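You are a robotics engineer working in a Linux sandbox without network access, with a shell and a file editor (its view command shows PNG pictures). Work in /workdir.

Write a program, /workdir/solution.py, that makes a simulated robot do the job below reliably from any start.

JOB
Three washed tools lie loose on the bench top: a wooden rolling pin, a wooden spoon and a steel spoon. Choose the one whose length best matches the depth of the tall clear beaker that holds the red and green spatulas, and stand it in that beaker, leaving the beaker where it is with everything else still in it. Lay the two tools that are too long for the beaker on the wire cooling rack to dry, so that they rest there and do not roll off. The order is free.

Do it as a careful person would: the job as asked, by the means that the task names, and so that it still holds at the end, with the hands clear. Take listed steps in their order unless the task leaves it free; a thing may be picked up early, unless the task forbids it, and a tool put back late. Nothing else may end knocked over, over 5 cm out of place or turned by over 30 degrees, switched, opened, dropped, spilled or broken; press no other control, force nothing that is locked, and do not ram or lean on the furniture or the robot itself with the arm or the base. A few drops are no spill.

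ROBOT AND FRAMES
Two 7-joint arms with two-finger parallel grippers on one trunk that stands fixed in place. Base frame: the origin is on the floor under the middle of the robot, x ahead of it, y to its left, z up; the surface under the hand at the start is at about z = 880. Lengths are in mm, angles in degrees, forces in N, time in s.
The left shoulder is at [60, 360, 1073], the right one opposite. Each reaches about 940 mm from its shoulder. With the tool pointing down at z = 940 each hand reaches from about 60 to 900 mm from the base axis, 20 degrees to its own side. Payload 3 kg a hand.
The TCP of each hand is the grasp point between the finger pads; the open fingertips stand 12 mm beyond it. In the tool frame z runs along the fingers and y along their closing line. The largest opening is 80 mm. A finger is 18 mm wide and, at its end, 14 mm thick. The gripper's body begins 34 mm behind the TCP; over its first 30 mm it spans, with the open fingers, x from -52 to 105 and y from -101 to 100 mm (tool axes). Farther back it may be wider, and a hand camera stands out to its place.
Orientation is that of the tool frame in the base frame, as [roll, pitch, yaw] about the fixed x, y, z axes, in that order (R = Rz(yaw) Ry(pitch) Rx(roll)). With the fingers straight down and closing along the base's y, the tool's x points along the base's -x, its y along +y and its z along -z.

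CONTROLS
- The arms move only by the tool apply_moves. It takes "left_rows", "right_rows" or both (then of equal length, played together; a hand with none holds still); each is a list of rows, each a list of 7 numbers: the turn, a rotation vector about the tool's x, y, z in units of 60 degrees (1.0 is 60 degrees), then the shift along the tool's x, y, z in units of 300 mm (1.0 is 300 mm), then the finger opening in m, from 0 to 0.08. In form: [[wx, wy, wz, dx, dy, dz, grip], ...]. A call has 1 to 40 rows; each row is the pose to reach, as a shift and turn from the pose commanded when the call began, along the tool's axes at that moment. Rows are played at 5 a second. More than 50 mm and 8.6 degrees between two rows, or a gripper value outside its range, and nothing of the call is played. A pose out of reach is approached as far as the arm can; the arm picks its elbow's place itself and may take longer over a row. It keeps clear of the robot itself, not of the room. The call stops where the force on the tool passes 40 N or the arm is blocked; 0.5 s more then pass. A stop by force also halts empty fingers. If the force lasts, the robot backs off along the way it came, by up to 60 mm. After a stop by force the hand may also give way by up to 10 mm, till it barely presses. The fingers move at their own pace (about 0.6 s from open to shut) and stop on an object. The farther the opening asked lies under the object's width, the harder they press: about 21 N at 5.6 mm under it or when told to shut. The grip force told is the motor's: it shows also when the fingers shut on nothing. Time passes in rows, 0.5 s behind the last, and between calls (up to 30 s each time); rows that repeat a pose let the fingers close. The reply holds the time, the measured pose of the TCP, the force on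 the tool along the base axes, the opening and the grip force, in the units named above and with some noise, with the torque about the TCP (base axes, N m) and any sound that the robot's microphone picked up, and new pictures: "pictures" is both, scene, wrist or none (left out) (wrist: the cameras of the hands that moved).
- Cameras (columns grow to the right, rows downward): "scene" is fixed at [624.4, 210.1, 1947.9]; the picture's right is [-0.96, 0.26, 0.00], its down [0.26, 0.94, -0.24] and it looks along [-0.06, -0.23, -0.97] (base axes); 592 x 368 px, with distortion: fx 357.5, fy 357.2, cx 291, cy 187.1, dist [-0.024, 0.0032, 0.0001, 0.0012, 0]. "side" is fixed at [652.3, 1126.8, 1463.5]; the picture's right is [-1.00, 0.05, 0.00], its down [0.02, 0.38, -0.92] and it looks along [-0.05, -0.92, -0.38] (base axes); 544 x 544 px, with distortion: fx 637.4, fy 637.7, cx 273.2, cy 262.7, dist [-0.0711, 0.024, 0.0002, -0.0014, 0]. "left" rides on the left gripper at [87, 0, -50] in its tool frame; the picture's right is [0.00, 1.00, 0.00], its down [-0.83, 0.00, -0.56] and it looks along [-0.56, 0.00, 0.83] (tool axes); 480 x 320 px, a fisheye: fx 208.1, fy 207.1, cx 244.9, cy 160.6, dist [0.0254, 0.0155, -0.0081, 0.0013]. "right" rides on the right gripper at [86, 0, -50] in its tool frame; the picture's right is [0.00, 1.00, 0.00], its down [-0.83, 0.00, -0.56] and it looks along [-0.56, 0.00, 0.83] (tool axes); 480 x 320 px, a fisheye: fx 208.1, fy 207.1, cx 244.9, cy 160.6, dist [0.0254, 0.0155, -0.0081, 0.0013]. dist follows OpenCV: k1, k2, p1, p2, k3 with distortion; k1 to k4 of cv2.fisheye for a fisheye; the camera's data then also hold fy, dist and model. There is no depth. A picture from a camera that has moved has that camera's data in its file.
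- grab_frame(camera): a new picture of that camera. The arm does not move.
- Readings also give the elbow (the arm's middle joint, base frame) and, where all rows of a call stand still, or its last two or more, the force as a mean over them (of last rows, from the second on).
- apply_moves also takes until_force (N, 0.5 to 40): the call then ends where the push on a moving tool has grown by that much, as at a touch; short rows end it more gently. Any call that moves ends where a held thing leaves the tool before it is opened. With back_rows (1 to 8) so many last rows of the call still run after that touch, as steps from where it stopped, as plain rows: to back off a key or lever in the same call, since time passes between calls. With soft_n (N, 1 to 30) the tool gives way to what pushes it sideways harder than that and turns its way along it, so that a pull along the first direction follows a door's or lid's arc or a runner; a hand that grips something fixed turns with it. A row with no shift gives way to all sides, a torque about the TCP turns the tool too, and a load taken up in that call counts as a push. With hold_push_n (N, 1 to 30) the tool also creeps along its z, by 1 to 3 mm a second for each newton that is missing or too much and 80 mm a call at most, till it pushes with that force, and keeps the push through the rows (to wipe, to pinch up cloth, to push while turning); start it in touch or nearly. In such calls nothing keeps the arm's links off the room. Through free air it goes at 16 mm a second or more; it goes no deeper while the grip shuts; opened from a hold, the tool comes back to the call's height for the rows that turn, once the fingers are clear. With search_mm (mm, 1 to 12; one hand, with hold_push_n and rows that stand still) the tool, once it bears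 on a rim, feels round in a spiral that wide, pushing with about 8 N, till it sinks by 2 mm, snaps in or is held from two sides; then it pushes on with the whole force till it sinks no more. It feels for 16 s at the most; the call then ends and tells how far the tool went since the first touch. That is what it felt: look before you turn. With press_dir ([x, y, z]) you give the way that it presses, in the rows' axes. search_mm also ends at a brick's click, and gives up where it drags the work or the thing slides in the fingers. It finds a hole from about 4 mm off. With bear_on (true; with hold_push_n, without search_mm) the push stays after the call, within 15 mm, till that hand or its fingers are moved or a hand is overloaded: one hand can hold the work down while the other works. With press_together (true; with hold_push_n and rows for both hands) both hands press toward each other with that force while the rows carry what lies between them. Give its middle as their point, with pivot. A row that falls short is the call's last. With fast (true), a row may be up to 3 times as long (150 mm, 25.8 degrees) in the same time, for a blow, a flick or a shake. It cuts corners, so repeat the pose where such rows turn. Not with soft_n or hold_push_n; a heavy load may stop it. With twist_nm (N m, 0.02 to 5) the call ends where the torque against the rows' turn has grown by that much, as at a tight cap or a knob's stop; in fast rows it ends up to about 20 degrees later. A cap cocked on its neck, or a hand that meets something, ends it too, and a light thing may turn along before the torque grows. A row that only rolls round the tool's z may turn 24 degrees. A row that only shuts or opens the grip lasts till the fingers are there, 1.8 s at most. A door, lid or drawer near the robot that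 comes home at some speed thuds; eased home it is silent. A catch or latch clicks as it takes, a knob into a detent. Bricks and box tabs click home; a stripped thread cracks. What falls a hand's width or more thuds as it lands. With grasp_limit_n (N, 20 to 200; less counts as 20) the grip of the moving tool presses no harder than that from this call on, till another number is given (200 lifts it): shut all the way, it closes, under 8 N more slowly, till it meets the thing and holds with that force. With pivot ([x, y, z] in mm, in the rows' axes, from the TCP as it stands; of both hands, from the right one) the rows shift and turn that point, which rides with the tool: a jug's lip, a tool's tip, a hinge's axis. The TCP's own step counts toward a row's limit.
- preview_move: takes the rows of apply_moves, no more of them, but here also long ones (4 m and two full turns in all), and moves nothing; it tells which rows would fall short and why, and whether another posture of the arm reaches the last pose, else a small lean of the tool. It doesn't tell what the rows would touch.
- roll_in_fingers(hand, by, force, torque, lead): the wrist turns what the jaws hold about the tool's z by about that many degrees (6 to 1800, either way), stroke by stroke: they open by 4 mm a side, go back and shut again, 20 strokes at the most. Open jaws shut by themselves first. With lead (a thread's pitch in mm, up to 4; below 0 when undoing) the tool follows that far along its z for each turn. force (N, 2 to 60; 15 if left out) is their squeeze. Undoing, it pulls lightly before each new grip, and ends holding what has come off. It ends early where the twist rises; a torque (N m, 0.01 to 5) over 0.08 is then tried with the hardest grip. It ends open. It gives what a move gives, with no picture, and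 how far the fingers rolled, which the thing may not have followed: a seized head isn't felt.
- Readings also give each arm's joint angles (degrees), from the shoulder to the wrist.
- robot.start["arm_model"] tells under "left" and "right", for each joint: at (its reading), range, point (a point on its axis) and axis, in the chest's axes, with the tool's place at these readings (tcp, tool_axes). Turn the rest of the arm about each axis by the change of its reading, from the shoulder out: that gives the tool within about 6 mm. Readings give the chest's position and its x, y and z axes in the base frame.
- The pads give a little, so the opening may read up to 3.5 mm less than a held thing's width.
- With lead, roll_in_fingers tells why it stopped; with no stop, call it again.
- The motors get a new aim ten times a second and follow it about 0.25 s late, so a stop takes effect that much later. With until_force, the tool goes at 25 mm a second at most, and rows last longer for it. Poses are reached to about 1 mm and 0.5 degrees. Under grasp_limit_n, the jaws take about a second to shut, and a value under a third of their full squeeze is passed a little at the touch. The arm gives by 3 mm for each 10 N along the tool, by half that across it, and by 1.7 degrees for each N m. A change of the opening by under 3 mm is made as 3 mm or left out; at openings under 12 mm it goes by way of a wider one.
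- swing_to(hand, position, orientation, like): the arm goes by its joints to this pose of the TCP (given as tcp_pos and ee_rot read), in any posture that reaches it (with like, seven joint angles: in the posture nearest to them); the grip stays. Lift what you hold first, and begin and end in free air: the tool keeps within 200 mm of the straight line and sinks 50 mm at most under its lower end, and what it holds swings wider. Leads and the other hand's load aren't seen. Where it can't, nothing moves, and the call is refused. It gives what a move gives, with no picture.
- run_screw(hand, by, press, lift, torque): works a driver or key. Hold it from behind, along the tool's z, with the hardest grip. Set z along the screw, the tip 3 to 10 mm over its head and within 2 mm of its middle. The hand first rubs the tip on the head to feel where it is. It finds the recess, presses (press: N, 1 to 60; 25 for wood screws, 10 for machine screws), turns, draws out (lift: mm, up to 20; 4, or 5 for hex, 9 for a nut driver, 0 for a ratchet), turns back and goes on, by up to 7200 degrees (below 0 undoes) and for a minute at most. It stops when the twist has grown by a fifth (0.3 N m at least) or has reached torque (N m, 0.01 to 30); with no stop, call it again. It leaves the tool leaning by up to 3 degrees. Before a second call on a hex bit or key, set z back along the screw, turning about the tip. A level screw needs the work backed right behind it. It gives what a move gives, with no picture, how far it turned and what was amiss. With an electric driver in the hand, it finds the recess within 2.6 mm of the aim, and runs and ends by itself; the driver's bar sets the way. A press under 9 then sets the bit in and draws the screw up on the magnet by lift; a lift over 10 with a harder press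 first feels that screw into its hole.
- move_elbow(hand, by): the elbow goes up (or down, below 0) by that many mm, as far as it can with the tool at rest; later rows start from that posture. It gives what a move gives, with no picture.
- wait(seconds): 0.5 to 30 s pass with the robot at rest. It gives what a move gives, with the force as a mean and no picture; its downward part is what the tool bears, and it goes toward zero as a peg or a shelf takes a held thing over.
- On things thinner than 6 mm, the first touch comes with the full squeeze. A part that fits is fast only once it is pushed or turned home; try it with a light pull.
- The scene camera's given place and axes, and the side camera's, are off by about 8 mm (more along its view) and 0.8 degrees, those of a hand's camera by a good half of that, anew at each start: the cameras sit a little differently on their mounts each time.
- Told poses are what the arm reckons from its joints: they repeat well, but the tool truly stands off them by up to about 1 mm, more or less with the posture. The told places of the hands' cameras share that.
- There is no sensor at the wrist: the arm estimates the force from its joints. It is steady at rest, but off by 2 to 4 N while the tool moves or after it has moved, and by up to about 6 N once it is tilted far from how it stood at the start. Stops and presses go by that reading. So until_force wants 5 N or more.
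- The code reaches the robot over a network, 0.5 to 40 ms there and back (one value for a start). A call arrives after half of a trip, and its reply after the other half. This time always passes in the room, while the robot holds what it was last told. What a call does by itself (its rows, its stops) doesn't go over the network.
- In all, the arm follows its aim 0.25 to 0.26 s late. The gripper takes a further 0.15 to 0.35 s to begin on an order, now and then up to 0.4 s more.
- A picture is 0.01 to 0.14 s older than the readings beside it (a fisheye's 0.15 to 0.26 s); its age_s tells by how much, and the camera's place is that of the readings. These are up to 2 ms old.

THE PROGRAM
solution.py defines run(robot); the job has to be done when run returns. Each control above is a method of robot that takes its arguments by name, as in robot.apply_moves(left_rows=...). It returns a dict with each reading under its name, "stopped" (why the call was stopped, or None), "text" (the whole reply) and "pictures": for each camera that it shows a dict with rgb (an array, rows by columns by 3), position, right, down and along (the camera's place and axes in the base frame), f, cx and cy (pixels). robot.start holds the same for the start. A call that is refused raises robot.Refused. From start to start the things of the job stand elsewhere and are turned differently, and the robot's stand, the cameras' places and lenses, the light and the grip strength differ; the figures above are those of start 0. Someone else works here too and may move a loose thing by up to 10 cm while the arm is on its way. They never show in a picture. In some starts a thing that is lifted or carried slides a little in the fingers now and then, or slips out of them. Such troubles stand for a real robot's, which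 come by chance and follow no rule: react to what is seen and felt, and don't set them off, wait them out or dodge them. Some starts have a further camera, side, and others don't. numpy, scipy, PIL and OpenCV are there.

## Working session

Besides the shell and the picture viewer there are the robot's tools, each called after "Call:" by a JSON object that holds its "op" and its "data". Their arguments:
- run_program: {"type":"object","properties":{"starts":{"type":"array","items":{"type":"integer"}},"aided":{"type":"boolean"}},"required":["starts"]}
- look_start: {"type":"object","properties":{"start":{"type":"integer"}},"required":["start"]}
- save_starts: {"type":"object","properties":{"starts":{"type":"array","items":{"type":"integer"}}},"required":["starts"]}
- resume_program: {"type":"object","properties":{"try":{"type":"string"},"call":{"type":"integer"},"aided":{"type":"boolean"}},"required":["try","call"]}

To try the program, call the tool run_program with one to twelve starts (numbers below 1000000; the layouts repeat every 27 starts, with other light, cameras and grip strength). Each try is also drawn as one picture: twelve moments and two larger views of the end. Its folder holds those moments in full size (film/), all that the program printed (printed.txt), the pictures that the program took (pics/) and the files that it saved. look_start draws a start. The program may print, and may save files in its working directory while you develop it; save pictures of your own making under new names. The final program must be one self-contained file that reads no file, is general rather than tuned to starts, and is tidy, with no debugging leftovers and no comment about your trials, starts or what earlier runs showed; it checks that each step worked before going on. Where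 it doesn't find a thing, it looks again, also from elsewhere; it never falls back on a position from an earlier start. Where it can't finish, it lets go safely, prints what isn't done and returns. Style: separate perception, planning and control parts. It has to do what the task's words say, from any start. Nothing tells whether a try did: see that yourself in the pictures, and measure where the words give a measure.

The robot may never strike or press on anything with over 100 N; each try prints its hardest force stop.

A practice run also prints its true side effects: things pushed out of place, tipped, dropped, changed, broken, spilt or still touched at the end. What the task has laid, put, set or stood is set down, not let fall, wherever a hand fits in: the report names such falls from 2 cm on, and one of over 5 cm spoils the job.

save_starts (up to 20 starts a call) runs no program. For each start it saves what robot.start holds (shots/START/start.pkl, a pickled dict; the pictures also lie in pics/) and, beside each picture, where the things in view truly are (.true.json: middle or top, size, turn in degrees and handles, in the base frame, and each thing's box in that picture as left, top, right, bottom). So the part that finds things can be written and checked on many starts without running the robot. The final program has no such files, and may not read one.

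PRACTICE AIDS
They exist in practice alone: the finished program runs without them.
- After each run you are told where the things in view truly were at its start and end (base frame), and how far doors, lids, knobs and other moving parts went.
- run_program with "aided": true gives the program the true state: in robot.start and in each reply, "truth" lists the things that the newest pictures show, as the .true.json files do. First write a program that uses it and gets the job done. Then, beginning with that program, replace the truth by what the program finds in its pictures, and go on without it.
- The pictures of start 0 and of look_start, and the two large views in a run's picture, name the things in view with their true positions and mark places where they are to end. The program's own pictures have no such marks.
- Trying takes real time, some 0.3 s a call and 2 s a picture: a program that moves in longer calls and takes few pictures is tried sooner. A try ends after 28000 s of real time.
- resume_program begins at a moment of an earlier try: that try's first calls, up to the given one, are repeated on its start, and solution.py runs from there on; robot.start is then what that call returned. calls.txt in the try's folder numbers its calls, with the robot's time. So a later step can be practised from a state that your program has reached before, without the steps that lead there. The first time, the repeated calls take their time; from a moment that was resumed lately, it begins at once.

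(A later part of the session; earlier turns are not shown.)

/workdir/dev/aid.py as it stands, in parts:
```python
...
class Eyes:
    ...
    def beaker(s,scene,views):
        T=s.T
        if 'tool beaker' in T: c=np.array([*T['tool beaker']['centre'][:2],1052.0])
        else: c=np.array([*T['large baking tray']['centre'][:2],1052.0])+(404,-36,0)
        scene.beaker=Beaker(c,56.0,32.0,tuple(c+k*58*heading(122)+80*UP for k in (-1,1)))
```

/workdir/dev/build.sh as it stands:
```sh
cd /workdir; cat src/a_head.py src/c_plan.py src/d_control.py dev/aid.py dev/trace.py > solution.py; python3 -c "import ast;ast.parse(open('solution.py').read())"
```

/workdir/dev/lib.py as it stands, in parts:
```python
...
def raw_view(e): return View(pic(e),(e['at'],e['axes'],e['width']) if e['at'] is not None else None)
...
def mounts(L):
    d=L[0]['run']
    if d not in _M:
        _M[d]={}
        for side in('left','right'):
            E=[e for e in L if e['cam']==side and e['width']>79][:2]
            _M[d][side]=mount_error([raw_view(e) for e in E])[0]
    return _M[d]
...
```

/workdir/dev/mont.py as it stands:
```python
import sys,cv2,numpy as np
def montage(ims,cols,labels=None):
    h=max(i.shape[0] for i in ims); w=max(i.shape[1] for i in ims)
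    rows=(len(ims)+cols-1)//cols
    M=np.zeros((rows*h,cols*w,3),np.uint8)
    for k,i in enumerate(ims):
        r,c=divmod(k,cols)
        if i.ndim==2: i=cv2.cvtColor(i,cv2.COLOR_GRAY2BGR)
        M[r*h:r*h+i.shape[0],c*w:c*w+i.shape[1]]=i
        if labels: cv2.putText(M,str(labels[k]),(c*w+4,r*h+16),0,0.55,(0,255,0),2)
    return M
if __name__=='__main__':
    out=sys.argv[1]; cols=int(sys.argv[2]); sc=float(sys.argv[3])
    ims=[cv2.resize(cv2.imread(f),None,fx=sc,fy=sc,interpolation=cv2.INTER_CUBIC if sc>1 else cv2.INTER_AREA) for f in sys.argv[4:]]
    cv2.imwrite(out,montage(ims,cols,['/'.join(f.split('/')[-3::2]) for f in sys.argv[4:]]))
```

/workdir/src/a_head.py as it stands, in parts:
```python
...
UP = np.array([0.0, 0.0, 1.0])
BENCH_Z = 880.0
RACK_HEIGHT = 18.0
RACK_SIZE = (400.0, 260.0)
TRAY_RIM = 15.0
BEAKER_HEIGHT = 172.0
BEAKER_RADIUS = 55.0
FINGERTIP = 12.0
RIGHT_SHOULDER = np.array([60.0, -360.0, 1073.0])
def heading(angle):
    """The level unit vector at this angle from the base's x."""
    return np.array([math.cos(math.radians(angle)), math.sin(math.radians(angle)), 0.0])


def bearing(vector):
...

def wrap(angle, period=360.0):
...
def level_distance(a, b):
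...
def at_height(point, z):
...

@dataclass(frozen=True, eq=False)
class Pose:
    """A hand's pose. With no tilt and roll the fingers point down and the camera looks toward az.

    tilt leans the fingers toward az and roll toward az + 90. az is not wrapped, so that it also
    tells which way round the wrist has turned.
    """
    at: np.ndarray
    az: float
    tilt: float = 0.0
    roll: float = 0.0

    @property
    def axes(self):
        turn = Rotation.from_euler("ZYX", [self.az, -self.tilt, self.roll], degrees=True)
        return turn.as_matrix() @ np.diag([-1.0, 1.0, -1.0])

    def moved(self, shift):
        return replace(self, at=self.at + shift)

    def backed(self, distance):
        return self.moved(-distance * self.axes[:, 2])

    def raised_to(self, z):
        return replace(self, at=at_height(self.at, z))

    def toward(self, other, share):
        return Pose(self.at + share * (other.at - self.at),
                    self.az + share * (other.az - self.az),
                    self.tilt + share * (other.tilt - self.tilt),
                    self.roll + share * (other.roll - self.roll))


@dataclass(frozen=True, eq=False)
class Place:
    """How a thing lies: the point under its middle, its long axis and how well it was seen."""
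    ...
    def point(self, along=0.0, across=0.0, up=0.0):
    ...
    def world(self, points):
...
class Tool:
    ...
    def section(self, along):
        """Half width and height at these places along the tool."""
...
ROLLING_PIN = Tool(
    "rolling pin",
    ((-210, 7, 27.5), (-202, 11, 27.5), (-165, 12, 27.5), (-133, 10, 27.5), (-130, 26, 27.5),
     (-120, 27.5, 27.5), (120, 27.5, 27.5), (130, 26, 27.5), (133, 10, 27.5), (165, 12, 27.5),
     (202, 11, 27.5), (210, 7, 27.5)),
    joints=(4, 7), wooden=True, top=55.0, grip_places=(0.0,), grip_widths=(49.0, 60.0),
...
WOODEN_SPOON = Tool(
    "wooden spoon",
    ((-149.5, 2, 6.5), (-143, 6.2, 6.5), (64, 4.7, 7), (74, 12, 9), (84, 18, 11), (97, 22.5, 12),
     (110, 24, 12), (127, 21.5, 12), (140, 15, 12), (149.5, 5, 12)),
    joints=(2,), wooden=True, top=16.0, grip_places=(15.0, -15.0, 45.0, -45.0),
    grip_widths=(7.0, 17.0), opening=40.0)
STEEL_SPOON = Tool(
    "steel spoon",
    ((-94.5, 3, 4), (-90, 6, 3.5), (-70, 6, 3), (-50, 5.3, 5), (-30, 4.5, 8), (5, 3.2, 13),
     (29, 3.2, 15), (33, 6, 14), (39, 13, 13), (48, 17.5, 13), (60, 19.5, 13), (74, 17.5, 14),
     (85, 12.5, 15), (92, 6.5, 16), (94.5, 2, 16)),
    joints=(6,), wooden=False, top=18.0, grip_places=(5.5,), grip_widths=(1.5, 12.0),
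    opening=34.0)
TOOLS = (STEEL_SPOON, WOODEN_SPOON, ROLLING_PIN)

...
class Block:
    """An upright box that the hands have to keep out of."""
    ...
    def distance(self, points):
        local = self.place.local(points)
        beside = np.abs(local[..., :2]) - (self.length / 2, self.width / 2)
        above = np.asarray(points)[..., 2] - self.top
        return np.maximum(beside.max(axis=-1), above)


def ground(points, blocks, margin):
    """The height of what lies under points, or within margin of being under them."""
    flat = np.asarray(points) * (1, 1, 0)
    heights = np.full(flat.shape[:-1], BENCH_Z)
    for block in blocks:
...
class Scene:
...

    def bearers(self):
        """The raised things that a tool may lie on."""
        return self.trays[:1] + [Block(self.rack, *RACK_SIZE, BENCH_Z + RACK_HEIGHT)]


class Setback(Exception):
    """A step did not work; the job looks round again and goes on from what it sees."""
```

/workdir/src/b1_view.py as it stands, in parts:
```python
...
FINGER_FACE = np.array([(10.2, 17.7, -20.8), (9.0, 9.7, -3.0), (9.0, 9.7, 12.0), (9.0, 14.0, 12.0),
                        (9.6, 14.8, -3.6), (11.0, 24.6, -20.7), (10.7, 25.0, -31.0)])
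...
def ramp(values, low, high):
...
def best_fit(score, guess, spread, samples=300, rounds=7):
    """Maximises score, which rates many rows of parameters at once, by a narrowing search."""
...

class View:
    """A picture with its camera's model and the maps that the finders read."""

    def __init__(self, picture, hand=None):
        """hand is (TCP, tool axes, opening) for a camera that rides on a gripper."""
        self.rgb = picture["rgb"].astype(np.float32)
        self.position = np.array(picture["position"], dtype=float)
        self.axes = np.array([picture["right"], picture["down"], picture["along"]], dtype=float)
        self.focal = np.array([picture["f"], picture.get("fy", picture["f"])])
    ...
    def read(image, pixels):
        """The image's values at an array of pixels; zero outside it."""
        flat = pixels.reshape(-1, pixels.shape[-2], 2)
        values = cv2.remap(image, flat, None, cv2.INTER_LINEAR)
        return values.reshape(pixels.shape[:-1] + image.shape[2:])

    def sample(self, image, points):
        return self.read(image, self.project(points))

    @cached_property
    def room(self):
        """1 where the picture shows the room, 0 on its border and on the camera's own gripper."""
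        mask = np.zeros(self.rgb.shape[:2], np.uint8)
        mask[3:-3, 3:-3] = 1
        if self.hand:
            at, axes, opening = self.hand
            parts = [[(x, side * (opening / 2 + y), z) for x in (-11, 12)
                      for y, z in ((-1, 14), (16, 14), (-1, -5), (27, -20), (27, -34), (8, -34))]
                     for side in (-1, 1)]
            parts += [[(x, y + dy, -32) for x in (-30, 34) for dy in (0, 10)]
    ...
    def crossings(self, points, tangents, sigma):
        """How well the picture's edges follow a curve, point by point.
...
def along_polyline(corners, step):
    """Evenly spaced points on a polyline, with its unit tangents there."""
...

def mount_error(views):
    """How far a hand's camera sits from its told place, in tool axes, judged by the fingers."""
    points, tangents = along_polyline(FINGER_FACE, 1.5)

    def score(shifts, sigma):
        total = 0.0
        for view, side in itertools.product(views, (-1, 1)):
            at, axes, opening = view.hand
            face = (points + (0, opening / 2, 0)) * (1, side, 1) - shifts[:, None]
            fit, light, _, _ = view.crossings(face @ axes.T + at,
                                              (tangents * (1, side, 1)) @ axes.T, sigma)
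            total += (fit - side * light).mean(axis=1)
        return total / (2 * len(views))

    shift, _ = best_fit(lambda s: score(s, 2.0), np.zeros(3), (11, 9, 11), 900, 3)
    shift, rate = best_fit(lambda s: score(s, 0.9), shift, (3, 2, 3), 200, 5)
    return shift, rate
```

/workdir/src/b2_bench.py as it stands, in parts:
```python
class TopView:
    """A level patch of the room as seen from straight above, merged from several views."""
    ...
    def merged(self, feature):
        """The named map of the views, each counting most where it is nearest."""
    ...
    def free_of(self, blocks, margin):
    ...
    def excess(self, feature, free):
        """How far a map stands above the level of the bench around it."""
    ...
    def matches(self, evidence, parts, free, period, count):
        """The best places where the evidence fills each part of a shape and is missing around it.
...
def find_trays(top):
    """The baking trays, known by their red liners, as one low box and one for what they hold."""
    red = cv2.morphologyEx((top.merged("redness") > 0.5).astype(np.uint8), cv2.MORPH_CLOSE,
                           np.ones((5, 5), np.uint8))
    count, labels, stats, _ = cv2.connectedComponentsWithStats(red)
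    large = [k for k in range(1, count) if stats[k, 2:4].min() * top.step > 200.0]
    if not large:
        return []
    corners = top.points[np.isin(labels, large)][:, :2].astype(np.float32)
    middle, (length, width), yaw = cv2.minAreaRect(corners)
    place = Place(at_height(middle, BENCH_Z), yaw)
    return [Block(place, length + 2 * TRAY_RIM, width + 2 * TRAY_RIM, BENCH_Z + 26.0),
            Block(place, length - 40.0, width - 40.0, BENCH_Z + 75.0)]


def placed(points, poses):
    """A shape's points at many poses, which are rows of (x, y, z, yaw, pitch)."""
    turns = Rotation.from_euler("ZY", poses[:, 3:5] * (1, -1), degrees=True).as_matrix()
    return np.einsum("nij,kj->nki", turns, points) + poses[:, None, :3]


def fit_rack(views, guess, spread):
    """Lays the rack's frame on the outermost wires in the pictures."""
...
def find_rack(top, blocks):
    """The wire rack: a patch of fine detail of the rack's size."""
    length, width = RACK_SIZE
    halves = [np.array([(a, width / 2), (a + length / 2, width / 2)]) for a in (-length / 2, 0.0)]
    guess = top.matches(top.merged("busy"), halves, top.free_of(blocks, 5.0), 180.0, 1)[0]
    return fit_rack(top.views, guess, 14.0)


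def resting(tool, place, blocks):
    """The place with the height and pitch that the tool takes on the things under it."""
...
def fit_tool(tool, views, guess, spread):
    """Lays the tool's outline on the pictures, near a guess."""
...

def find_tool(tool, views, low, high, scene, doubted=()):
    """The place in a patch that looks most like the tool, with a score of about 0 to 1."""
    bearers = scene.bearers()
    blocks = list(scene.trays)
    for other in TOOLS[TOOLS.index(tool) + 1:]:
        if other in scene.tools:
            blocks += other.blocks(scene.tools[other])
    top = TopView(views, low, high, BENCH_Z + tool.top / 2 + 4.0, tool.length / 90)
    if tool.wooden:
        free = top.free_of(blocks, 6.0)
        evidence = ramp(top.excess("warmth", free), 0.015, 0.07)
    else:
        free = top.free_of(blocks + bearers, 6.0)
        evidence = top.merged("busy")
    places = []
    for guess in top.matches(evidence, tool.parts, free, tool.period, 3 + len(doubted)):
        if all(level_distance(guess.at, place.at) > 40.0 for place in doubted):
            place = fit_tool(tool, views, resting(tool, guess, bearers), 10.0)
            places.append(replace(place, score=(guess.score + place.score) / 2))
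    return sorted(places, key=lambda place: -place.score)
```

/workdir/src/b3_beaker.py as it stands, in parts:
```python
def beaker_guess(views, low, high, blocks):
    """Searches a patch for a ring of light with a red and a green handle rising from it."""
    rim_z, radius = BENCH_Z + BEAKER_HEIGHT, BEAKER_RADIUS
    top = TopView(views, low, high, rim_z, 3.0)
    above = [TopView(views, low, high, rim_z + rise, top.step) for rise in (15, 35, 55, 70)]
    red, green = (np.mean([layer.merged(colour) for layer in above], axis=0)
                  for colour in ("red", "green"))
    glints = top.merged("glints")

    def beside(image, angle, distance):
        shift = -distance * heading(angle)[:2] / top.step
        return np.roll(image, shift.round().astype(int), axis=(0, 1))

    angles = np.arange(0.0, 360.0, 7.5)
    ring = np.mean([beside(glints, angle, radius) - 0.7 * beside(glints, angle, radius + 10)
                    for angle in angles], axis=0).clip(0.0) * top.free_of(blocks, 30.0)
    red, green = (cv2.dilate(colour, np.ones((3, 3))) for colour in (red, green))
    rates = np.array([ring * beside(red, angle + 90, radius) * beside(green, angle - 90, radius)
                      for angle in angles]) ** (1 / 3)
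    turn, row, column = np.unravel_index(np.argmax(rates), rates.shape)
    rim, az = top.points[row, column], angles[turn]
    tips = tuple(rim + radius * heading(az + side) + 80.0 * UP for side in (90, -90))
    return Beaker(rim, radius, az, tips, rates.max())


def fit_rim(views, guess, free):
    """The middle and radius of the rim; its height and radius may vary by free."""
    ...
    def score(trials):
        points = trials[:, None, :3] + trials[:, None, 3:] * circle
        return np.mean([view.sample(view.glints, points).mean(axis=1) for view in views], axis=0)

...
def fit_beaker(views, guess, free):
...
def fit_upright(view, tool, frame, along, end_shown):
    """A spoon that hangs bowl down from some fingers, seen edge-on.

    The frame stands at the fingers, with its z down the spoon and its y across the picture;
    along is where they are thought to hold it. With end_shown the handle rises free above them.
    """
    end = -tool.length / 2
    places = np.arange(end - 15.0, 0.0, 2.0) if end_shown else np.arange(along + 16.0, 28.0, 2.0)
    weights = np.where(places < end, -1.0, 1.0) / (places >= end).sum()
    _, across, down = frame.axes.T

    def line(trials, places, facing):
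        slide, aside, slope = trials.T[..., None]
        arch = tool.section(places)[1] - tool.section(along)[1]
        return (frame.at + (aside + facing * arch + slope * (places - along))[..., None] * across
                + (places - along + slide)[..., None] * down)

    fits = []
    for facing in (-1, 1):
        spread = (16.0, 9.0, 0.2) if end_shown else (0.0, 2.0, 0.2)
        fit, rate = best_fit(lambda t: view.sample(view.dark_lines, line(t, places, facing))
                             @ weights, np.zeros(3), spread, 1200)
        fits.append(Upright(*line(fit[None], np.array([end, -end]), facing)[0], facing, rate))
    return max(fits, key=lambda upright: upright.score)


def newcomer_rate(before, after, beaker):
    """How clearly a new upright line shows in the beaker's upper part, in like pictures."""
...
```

```bash
cd /workdir && python3 - <<'EOF'
s=open('src/a_head.py').read()
s=s.replace('''        turn = Rotation.from_euler("ZYX", [self.az, -self.tilt, self.roll], degrees=True)
''','''        turn = Rotation.from_euler("ZXY", [self.az, self.roll, -self.tilt], degrees=True)
''').replace('''    @property
    def axes(self):
        turn =''','''    @cached_property
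    def axes(self):
        turn =''')
s=s.replace('''

@dataclass(frozen=True, eq=False)
class Place:''','''
    def steps_to(self, other, step, turn):
        """Poses on the straight way to the other, at most a step and a turn apart."""
        swing = math.hypot(abs(other.az - self.az) + abs(other.roll - self.roll),
                           other.tilt - self.tilt)
        count = math.ceil(max(np.linalg.norm(other.at - self.at) / step, swing / turn, 1e-3))
        return [self.toward(other, (k + 1) / count) for k in range(count)]


@dataclass(frozen=True, eq=False)
class Place:''')
s=s.replace('grip_places=(5.5,), grip_widths=(1.5, 12.0),\n    opening=34.0)','grip_places=(5.5, 17.0, -20.0, -50.0),\n    grip_widths=(1.5, 14.0), opening=34.0)')
s=s.replace("TOOLS = (STEEL_SPOON, WOODEN_SPOON, ROLLING_PIN)","TOOLS = (STEEL_SPOON, ROLLING_PIN, WOODEN_SPOON)")
s=s.replace('''        return np.maximum(beside.max(axis=-1), above)
''','''        return np.maximum(beside.max(axis=-1), above)

    @property
    def corners(self):
        return self.place.world([(a * self.length / 2, b * self.width / 2, 0.0)
                                 for a in (-1, 1) for b in (-1, 1)])
''')
a=s.index('    def bearers(self)'); b=s.index('class Setback')
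s=s[:a]+'''    @property
    def left_edge(self):
        """The y at which the trays end the open bench."""
        return self.trays[0].corners[:, 1].min() if self.trays else 150.0

    @property
    def bearers(self):
        """The raised things that a tool may lie on."""
        return [Block(self.rack, *RACK_SIZE, BENCH_Z + RACK_HEIGHT)] + self.trays[:1]

    def obstacles(self, but):
        """All things but the rack and one tool."""
        blocks = list(self.trays)
        if self.beaker:
            top = max(tip[2] for tip in self.beaker.handle_tips)
            blocks.append(Block(Place(self.beaker.rim, self.beaker.az), 120.0, 150.0, top))
        for tool, place in self.tools.items():
            if tool is not but:
                blocks += tool.blocks(place)
        return blocks


'''+s[b:]
open('src/a_head.py','w').write(s)

s=open('src/b2_bench.py').read()
a=s.index('    corners = top.points[np.isin'); b=s.index('def placed')
s=s[:a]+'''    liners = np.isin(labels, large)
    rows = np.flatnonzero(liners.any(axis=1))
    border = top.points[rows, liners[rows].argmax(axis=1), :2].astype(np.float32)
    dx, dy, x, y = cv2.fitLine(border, cv2.DIST_WELSCH, 0, 0.01, 0.01).ravel()
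    edge = Place(np.array([x, y, BENCH_Z]), wrap(bearing((dx, dy)), 180.0))
    local = edge.local(top.points[liners])
    length, width = np.ptp(local[:, 0]), local[:, 1].max()
    place = Place(edge.point(local[:, 0].min() + length / 2, width / 2), edge.yaw)
    return [Block(place, length + 2 * TRAY_RIM, width + 2 * TRAY_RIM, BENCH_Z + 26.0),
            Block(place, length - 40.0, width - 40.0, BENCH_Z + 75.0)]


'''+s[b:]
s=s.replace('''    guess = top.matches(top.merged("busy"), halves, top.free_of(blocks, 5.0), 180.0, 1)[0]
    return fit_rack(top.views, guess, 14.0)
''','''    guesses = top.matches(top.merged("busy"), halves, top.free_of(blocks, 5.0), 180.0, 6)
    return best_of(fit_rack(top.views, guess, 18.0) for guess in guesses)
''')
s=s[:s.index('def find_tool')]+'''def tool_candidates(tool, views, low, high, scene):
    """Places in a patch of the bench that look like the tool, with scores of about 0 to 1."""
    blocks = list(scene.trays)
    for other, place in scene.tools.items():
        if other.length > tool.length:
            blocks += other.blocks(place)
    top = TopView(views, low, high, BENCH_Z + tool.top / 2 + 4.0, max(tool.length / 100, 3.0))
    if tool.wooden:
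        free = top.free_of(blocks, 6.0)
        evidence = ramp(top.excess("warmth", free), 0.015, 0.07)
    else:
        free = top.free_of(blocks + scene.bearers, 6.0)
        evidence = top.merged("busy")
    for guess in top.matches(evidence, tool.parts, free, tool.period, 3 if tool.wooden else 5):
        place = fit_tool(tool, views, resting(tool, guess, scene.bearers), 10.0)
        yield replace(resting(tool, place, scene.bearers), score=(guess.score + place.score) / 2)
'''
open('src/b2_bench.py','w').write(s)
s=open('src/b1_view.py').read()
s=s.replace('''class View:''','''def best_of(findings):
    return max(findings, key=lambda finding: finding.score)


class View:''')
open('src/b1_view.py','w').write(s)
s=open('src/b3_beaker.py').read()
s=s.replace("return max(fits, key=lambda upright: upright.score)","return best_of(fits)")
s=s.replace("rim_z, radius = BENCH_Z + BEAKER_HEIGHT, BEAKER_RADIUS\n    top = TopView(views, low, high, rim_z, 3.0)","rim_z, radius = BENCH_Z + BEAKER_HEIGHT, BEAKER_RADIUS\n    top = TopView(views, low, high, rim_z - RIM_BAND / 2, 3.0)")
s=s.replace("rim, az = top.points[row, column], angles[turn]","rim, az = at_height(top.points[row, column], rim_z), wrap(angles[turn], 180.0)").replace("tips = tuple(rim + radius * heading(az + side) + 80.0 * UP","tips = tuple(rim + radius * heading(angles[turn] + side) + 80.0 * UP")
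s=s.replace("points = trials[:, None, :3] + trials[:, None, 3:] * circle","points = trials[:, None, :3] + trials[:, None, 3:] * circle - RIM_BAND / 2 * UP")
open('src/b3_beaker.py','w').write(s)
s=open('src/a_head.py').read()
s=s.replace("BEAKER_RADIUS = 55.0","BEAKER_RADIUS = 54.5\nRIM_BAND = 9.0")
open('src/a_head.py','w').write(s)
EOF
cat > src/b4_eyes.py <<'EOF'


class Eyes:
    """Takes pictures with the hands' cameras and keeps the scene up to date with them."""

    CLEAR_TOOL, LIKELY_TOOL, SEEN_CLOSE = 0.55, 0.45, 0.4
    SEEN_RACK, SEEN_BEAKER, SEEN_UPRIGHT, SEEN_NEWCOMER = 0.25, 0.4, 0.35, 0.2

    def __init__(self, robot, scene):
        self.robot, self.scene = robot, scene
        self.mounts = {}
        self.doubted = []

    def look(self, arm):
        picture = self.robot.grab_frame(camera=arm.side)["pictures"][arm.side]
        view = View(picture, (arm.at, arm.axes, arm.width))
        if arm.side not in self.mounts:
            self.mounts[arm.side] = mount_error(view)
        view.position += arm.axes @ self.mounts[arm.side]
        return view

    def _open_bench(self):
        return (170.0, self.scene.left_edge - 680.0), (1050.0, self.scene.left_edge + 40.0)

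    def trays(self, views):
        top = TopView(views, (150.0, -300.0), (1000.0, 1000.0), BENCH_Z + 4.0, 4.0)
        self.scene.trays = find_trays(top) or self.scene.trays

    def rack(self, views):
        """Finds the rack, first where it was; returns whether it was seen."""
        rack = self.scene.rack and fit_rack(views, self.scene.rack, 10.0)
        if not rack or rack.score < self.SEEN_RACK:
            top = TopView(views, *self._open_bench(), BENCH_Z + RACK_HEIGHT, 4.0)
            rack = find_rack(top, self.scene.trays)
        if rack.score >= self.SEEN_RACK:
            self.scene.rack = rack
        return rack.score >= self.SEEN_RACK

    def rack_moved(self, view):
        """Whether the picture shows the rack clearly at another place than the known one."""
        known = self.scene.rack
        here = fit_rack([view], known, 12.0)
        if here.score >= self.SEEN_RACK:
            return False
        found = best_of(fit_rack([view], replace(known, at=known.point(along, across)), 25.0)
                        for along, across in itertools.product(range(-80, 81, 40), repeat=2))
        if found.score < self.SEEN_RACK or level_distance(found.at, known.at) < 25.0:
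            return False
        self.scene.rack = found
        return True

    def tools(self, views, wanted):
        """Finds the wanted tools anew, the largest first; returns whether all were seen clearly."""
        tools = self.scene.tools
        tools.clear()
        for tool in sorted(wanted, key=lambda tool: -tool.length):
            place = best_of(replace(place, score=place.score - 0.08 * self._doubts(tool, place))
                            for place in tool_candidates(tool, views, *self._open_bench(),
                                                         self.scene))
            if place.score >= self.LIKELY_TOOL:
                tools[tool] = place
        return all(tool in tools and tools[tool].score >= self.CLEAR_TOOL for tool in wanted)

    def _doubts(self, tool, place):
        return sum(other is tool and level_distance(place.at, at) < 30.0
                   for other, at in self.doubted)

    def doubt(self, tool):
        """Notes that the tool was not where it seemed to be, so that other places come first."""
        self.doubted.append((tool, self.scene.tools[tool].at))

    def track(self, tool, view):
        """Finds a tool again from close by; returns how far its ends have moved, or None."""
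        known = self.scene.tools[tool]
        place = fit_tool(tool, [view], known, 10.0)
        if place.score < (0.7 if tool.wooden else 0.5):
            slid = best_of(fit_tool(tool, [view], replace(known, at=known.point(along)), 15.0)
                           for along in (-90, -60, -30, 0, 30, 60, 90))
            place = slid if slid.score > place.score + 0.05 else place
        if place.score < self.SEEN_CLOSE:
            return None
        self.scene.tools[tool] = place = resting(tool, place, self.scene.bearers)
        along, across, _ = known.local(place.at)
        return math.hypot(along / 2, across) + abs(place.yaw - known.yaw)

    def neighbours(self, tool, view):
        """Sharpens the places of the tools that lie near one."""
        for other, known in self.scene.tools.items():
            if other is not tool and level_distance(known.at, self.scene.tools[tool].at) < 250.0:
                place = fit_tool(other, [view], known, 8.0)
                if place.score > (0.7 if other.wooden else 0.5):
                    self.scene.tools[other] = place

    def spot_beaker(self, view):
        """Searches a picture for the beaker; returns whether it was seen."""
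        guess = beaker_guess([view], (450.0, -300.0), (1060.0, 800.0), self.scene.trays)
        if guess.score < self.SEEN_BEAKER:
            return False
        known = self.scene.beaker or guess
        guess = replace(guess, rim=at_height(guess.rim, known.rim[2]), radius=known.radius)
        return self._accept(fit_beaker([view], guess, 0.0))

    def measure_beaker(self, views):
        return self._accept(fit_beaker(views, self.scene.beaker, 12.0))

    def _accept(self, beaker):
        if beaker.score >= self.SEEN_BEAKER:
            self.scene.beaker = beaker
        return beaker.score >= self.SEEN_BEAKER

    def beaker_in_place(self, view):
        rim, _, rate = fit_rim([view], self.scene.beaker, 0.0)
        return rate >= 0.3 and level_distance(rim, self.scene.beaker.rim) < 10.0

    def upright(self, view, tool, frame, along, end_shown):
        upright = fit_upright(view, tool, frame, along, end_shown)
        return upright if upright.score >= self.SEEN_UPRIGHT else None

    def newcomer(self, before, after):
        return newcomer_rate(before, after, self.scene.beaker) >= self.SEEN_NEWCOMER
EOF
python3 - <<'EOF'
s=open('/workdir/src/b1_view.py').read()
s=s[:s.index('def mount_error')]+'''def mount_error(view):
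    """How far a hand's camera sits from its told place, in tool axes, judged by the fingers."""
    points, tangents = along_polyline(FINGER_FACE, 1.5)
    at, axes, opening = view.hand

    def score(shifts, sigma):
        total = 0.0
        for side in (-1, 1):
            face = (points + (0, opening / 2, 0)) * (1, side, 1) - shifts[:, None]
            fit, light, _, _ = view.crossings(face @ axes.T + at,
                                              (tangents * (1, side, 1)) @ axes.T, sigma)
            total += (fit - side * light).mean(axis=1) / 2
        return total

    shift, _ = best_fit(lambda s: score(s, 2.0), np.zeros(3), (12, 10, 12), 2500, 3)
    shift, rate = best_fit(lambda s: score(s, 0.9), shift, (3, 2, 3), 500, 6)
    return shift if rate > 1.0 else np.zeros(3)
'''
open('/workdir/src/b1_view.py','w').write(s)
s=open('/workdir/dev/lib.py').read()
s=s.replace("_M[d][side]=mount_error([raw_view(e) for e in E])[0]","_M[d][side]=mount_error(raw_view(E[0]))")
open('/workdir/dev/lib.py','w').write(s)
EOF
cat > src/c_plan.py <<'EOF'


# --------------------------------------------------------------------------------------------
# Planning
# --------------------------------------------------------------------------------------------

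SAFE_GAP = 7.0
HANDOVER_GRIP = 19.0
HANDOVER_TILT = 52.0
BEAKER_TILT = 57.0


def tool_for(beaker):
    """The tool whose length best matches the beaker's depth."""
    return min(TOOLS, key=lambda tool: abs(tool.length - beaker.depth))


def lies_safely(tool, place, rack):
    """Whether the tool lies on the rack, well away from the edges that it could roll off."""
    half, margin = (130.0, 55.0) if tool is ROLLING_PIN else (tool.length / 2, 25.0)
    ends = rack.local([place.point(-half), place.point(half)])[:, :2]
    limits = np.array(RACK_SIZE) / 2
    return bool((np.abs(ends) < limits - 12.0).all()
                and (np.abs(ends.mean(axis=0)) < limits - margin).all())


def rest_poses(scene):
    """Poses of the left hand above the trays, from which it overlooks its side of the bench."""
    return [Pose(np.array([560.0, scene.left_edge + aside, 1270.0]), 0.0, 10.0)
            for aside in (210.0, 330.0, 110.0)]


def survey_poses(scene):
    """Poses of the right hand that overlook the open bench: two for all of it, then closer ones."""
    return [Pose(np.array([x, scene.left_edge - aside, z]), 0.0, tilt)
            for x, aside, z, tilt in ((430, 290, 1260, -16), (700, 290, 1230, -4),
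                                      (680, 440, 1160, -4), (420, 450, 1190, -20),
                                      (400, 140, 1170, -20), (660, 130, 1160, -4))]


def finger_points(pose, opening):
    half = opening / 2
    points = [(x, side * y, z) for side in (-1, 1) for x in (-9, 0, 9)
              for y, z in ((half, FINGERTIP), (half + 14, FINGERTIP), (half + 26, -20))]
    return np.array(points) @ pose.axes.T + pose.at


def body_points(pose):
    """Points on the underside of the gripper's body and of its camera."""
    body = [(x, y, -34) for x in (-32, 0, 32) for y in np.linspace(-101, 101, 11)]
    camera = [(x, y, -38) for x in (-52, 55, 80, 105) for y in (-30, 0, 30)]
    return np.array(body + camera) @ pose.axes.T + pose.at


def hand_points(pose, opening):
    return np.concatenate([finger_points(pose, opening), body_points(pose)])


def clearance(points, blocks):
    return min((block.distance(points).min() for block in blocks), default=math.inf)


def strain(pose):
    """How far the right wrist is outside the ring round its shoulder in which it moves freely."""
    reach = level_distance(pose.backed(240.0).at, RIGHT_SHOULDER)
    return max(335.0 - reach, reach - 770.0, 0.0)


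def wrist_turns(yaw, period, at):
    """The right hand's headings along yaw at this place, the most relaxed for its wrist first."""
    relaxed = bearing(at - RIGHT_SHOULDER) + 45.0
    first = relaxed + wrap(yaw - relaxed, period)
    return [first, first - math.copysign(period, first - relaxed)]


def cheapest_first(options):
    return [option for _, option in sorted(options, key=lambda pair: pair[0])]


@dataclass(frozen=True, eq=False)
class Grasp:
    """The right hand's pose on a tool that lies at a place, and the room that the hand has."""
    tool: Tool
    place: Place
    pose: Pose
    opening: float
    room: float

    @property
    def offset(self):
        return self.place.local(self.pose.at)

    @property
    def reversed(self):
        """Whether the tool's bowl is on the camera's side of the fingers."""
        return abs(wrap(self.place.yaw - self.pose.az)) > 90.0

    @property
    def level_tilt(self):
        """The hand's tilt at which the tool is level."""
        return self.pose.tilt + (self.place.pitch if self.reversed else -self.place.pitch)

    @property
    def release_opening(self):
        return min(self.opening, self.tool.grip_widths[1] + 8.0)

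    def laying(self, at, az, roll):
        """The hand's pose that lays the tool level with its middle at a point."""
        return Pose(Place(at, az + 180.0 * self.reversed).world(self.offset), az, self.level_tilt,
                    roll)

    def underside(self, pose):
        """Points under the level tool, with the hand at a pose."""
        return Place(pose.at, pose.az + 180.0 * self.reversed).world(self.tool.underside
                                                                     - self.offset)


def grasps(tool, scene, for_handover=False, rise=0.0):
    """The right hand's ways to take a tool, the best first.

    The fingers reach as deep as what lies under them allows, less rise. For a handover they hold
    the spoon's neck, with its bowl on the camera's side.
    """
    place = scene.tools[tool]
    blocks = scene.obstacles(but=tool) + scene.bearers
    blocks = [block for block in blocks if block.distance(at_height(place.at, 0.0)) < 300.0]
    own = tool.blocks(place)
    places = tool.grip_places[:2] if for_handover else tool.grip_places
    turns = wrist_turns(place.yaw + 180.0, 360.0 if for_handover else 180.0, place.at)
    tilts = (0.0,) if tool is ROLLING_PIN else (0.0, -10.0, -20.0, 10.0)
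    rolls = (0.0, 8.0, -8.0, 15.0, -15.0) if tool.wooden else (0.0,)
    if tool is ROLLING_PIN:
        rolls += (22.0, -22.0)
    options = []
    for (i, along), (j, az), tilt, roll, narrowing in itertools.product(
            enumerate(places), enumerate(turns), tilts, rolls, (0.0, 11.0)):
        opening = tool.opening - narrowing
        pitch = place.pitch * math.cos(math.radians(az - place.yaw))
        spot = place.point(along, up=tool.section(along)[1] + rise)
        pose = Pose(spot, az, tilt + pitch, roll).backed(-1.0)
        fingers = finger_points(pose, opening)
        floor = ground(fingers, scene.bearers, 3.0)
        short = max((floor + 1.5 - fingers[:, 2]).max() / -pose.axes[2, 2], 0.0)
        if short > 13.0:
            continue
        pose = pose.backed(short)
        if clearance(body_points(pose), own) < 3.0:
            continue
        points = hand_points(pose, opening)
        room = min(clearance(points, [block for block in blocks if block.top > floor.max()]),
                   body_points(pose)[:, 2].min() - floor.max())
        cost = (i + j + abs(roll) / 5 + abs(tilt) / 6 + narrowing / 6 + short / 2
                + strain(pose) / 4 + 5 * max(0.0, SAFE_GAP - room))
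        options.append((cost, Grasp(tool, place, pose, opening, room)))
    return cheapest_first(options)


def inspection_poses(grasp):
    """Poses above a grasp from which the hand's camera has the whole tool before it."""
    pose, spare = grasp.pose, grasp.tool.length / 2 - 150.0
    above = pose.at + (150.0 if grasp.tool.wooden else 120.0) * UP
    return [Pose(above - back * heading(pose.az), pose.az, tilt)
            for back, tilt in ((max(spare - 20.0, 0.0), -12.0), (max(spare + 40.0, 0.0), 0.0))]


def hover_pose(grasp):
    """The last pose before the fingers go down; the camera still sees where the tool's body ends."""
    back = 50.0 if grasp.tool is ROLLING_PIN else 0.0
    pose = grasp.pose.backed(grasp.tool.top + 24.0)
    return replace(pose, at=pose.at - back * heading(pose.az), tilt=pose.tilt - back / 8)


def layings(grasp, spots, scene):
    """The right hand's poses that lay its tool on spots, given as (cost, middle, yaw, period)."""
    blocks = scene.obstacles(but=grasp.tool)
    rolls = (0.0, 7.0, -7.0, 14.0, -14.0, 20.0, -20.0) if grasp.tool.wooden else (0.0,)
    options = []
    for cost, middle, yaw, period in spots:
        for k, az in enumerate(wrist_turns(yaw, period, middle)):
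            gap = clearance(grasp.underside(grasp.laying(middle, az, 0.0)) * (1, 1, 0), blocks)
            for roll in rolls if gap > 6.0 else ():
                pose = grasp.laying(middle, az, roll)
                points = hand_points(pose, grasp.release_opening)
                depth = middle[2] - points[:, 2].min()
                room = clearance(points, blocks)
                if room > 3.0 and depth < 1.0:
                    options.append((cost + abs(az - grasp.pose.az) / 90 + k / 2 + strain(pose) / 6
                                    + abs(roll - grasp.pose.roll) / 14 + abs(roll) / 14
                                    + max(0.0, 14.0 - room) + max(0.0, 25.0 - gap) / 2, pose))
    return cheapest_first(options)


def rack_layings(grasp, scene):
    """The pin goes down the rack's middle, far from its edges, and the spoon beside it."""
    rack = scene.rack
    near = math.copysign(1.0, heading(rack.yaw + 90) @ (RIGHT_SHOULDER - rack.at))
    if grasp.tool is ROLLING_PIN:
        lanes, shifts = (-12, 5, -30, 22, -48, 40), (0, -20, 20, -40, 40)
    else:
        lanes, shifts = (78, 90, 62, -78, -90, -62, 30, -30), (0, -22, 22)
    spots = [(2 * i + j, rack.point(shift, near * lane, RACK_HEIGHT), rack.yaw, 180.0)
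             for (i, lane), (j, shift) in itertools.product(enumerate(lanes), enumerate(shifts))]
    return layings(grasp, spots, scene)


def free_spots(scene, but):
    """Points of the open bench, each with the room round it, the roomiest first."""
    spots = np.array([(x, scene.left_edge - aside, 0.0)
                      for x in range(360, 641, 40) for aside in range(120, 441, 40)])
    blocks = scene.obstacles(but) + scene.bearers
    gaps = np.min([block.distance(spots) for block in blocks], axis=0)
    return [(at_height(spots[k], BENCH_Z), gaps[k]) for k in np.argsort(-gaps)]


def bench_layings(grasp, scene):
    """Poses that lay a spoon on the open bench, so that it can be taken for a handover next."""
    return layings(grasp, [(k / 2, spot, bearing(spot - RIGHT_SHOULDER) + 45.0 + turn
                            + 180.0 * (not grasp.reversed), 360.0)
                           for k, (spot, _) in enumerate(free_spots(scene, grasp.tool)[:3])
                           for turn in (0.0, 45.0, -45.0, 80.0, -80.0)], scene)


def carry_routes(grasp, start, goal, scene):
    """Ways for a level tool from the start to just above the goal, the best first.

    They keep the tool close over whatever is under it, so that it cannot fall far, and turn it
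    where its ends stay over the bench.
    """
    blocks = scene.obstacles(but=grasp.tool) + scene.bearers
    known = np.concatenate([grasp.underside(start), grasp.underside(goal),
                            scene.bearers[0].corners])[:, :2]
    low = np.minimum(known.min(axis=0), (220.0, scene.left_edge - 520.0)) - 10.0
    far = known[:, 0].max() + 10.0
    start = replace(start, tilt=grasp.level_tilt)
    vias = [start.at] + [np.array([x, scene.left_edge - aside, start.at[2]])
                         for x in (440.0, 530.0, 620.0) for aside in (220.0, 310.0, 400.0)]
    options = []
    for via, on_the_spot in itertools.product(vias, (False, True)):
        corners = [start, replace(start, at=via)] + [replace(goal, at=via)] * on_the_spot + [goal]
        legs = [[a] + a.steps_to(b, 15.0, 5.0) for a, b in zip(corners, corners[1:])]
        route, cost = [], 0.0
        for leg in legs:
            points = np.array([np.concatenate([grasp.underside(pose), body_points(pose)])
                               for pose in leg])
            floor = ground(points, blocks, 22.0)
            lifts = (floor + np.where(floor > BENCH_Z, 14.0, 5.0) - points[..., 2]).max(axis=1)
            heights = lifts + [pose.at[2] for pose in leg]
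            route += staircase(leg, heights)
            outside = np.maximum((low - points[..., :2]).max(axis=(1, 2)),
                                 points[..., 0].max(axis=1) - far).clip(0.0)
            drops = (heights - grasp.offset[2] - BENCH_Z) / 20
            cost += (1.0 + drops ** 2 + outside + [strain(pose) / 20 for pose in leg])[1:].sum()
        options.append((cost, distinct(route)))
    return cheapest_first(options)


def staircase(poses, heights):
    """The corners of a way along poses that is level or upright, and never under their heights."""
    corners, level = [], -math.inf
    for a, b, need in zip(poses, poses[1:], np.maximum(heights[:-1], heights[1:])):
        if level - 12.0 < need <= level + 2.0:
            corners.pop()
        else:
            level = need
            corners.append(a.raised_to(level))
        corners.append(b.raised_to(level))
    return corners


def distinct(poses):
    kept = poses[:1]
    for pose in poses[1:]:
        if len(kept[-1].steps_to(pose, 2.0, 1.0)) > 1:
            kept.append(pose)
    return kept


def giving_pose(grasp, scene):
    """The right hand holds the spoon upright over the bench, its handle up."""
    at = np.array([580.0, scene.left_edge - 150.0, BENCH_Z + 215.0])
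    return Pose(at, 90.0, 90.0 + grasp.level_tilt)


def taking_pose(top):
    """The left hand's fingers lie on the flat sides of a handle that ends at top."""
    return Pose(top - HANDOVER_GRIP * UP, 0.0, HANDOVER_TILT)


def beaker_views(beaker):
    """Poses of the left hand that show the rim and both spatulas: two high and two low ones."""
    return [Pose(beaker.rim - back * heading(beaker.az + turn) + up * UP, beaker.az + turn, tilt)
            for turn, back, up, tilt in ((-32, 170, 150, 45), (0, 140, 165, 42),
                                         (0, 125, 50, 55), (-25, 120, 45, 57))]


def beaker_path(beaker, hang, facing=-1, roll=0.0, aside=0.0):
    """Poses of the left hand that lower a spoon, whose tip is hang below the TCP, into the beaker.

    The spoon goes down beside the middle, where the scraper stands, with its back to that. The
    hand stays on the robot's side, so that its body passes the spatulas' handles and the rim.
    """
    def pose(back, beside, z, tilt):
        at = beaker.rim - back * heading(beaker.az) + facing * beside * heading(beaker.az + 90)
        return Pose(at_height(at, z), beaker.az, BEAKER_TILT + tilt, roll)

    rim_z = beaker.rim[2]
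    return (pose(44.0, 10.0 + aside, rim_z + hang + 28.0, 6.0),
            pose(36.0, 10.0 + aside, rim_z + hang - 42.0, 3.0),
            pose(25.0, 7.0 + aside / 2, rim_z + 58.0, 0.0),
            pose(23.0, 3.5, max(beaker.floor_z + hang + 1.0, rim_z + 4.0), 0.0))


def righting_roll(upright, beaker, hang):
    """The left hand's roll that gives a hanging spoon's tip its usual place beside the handle."""
    aside = (upright.tip - upright.top) @ heading(beaker.az + 90)
    return float(np.clip(math.degrees((12.0 * upright.facing - aside) / hang), -6.0, 6.0))
EOF
```

```text
(no output)
```

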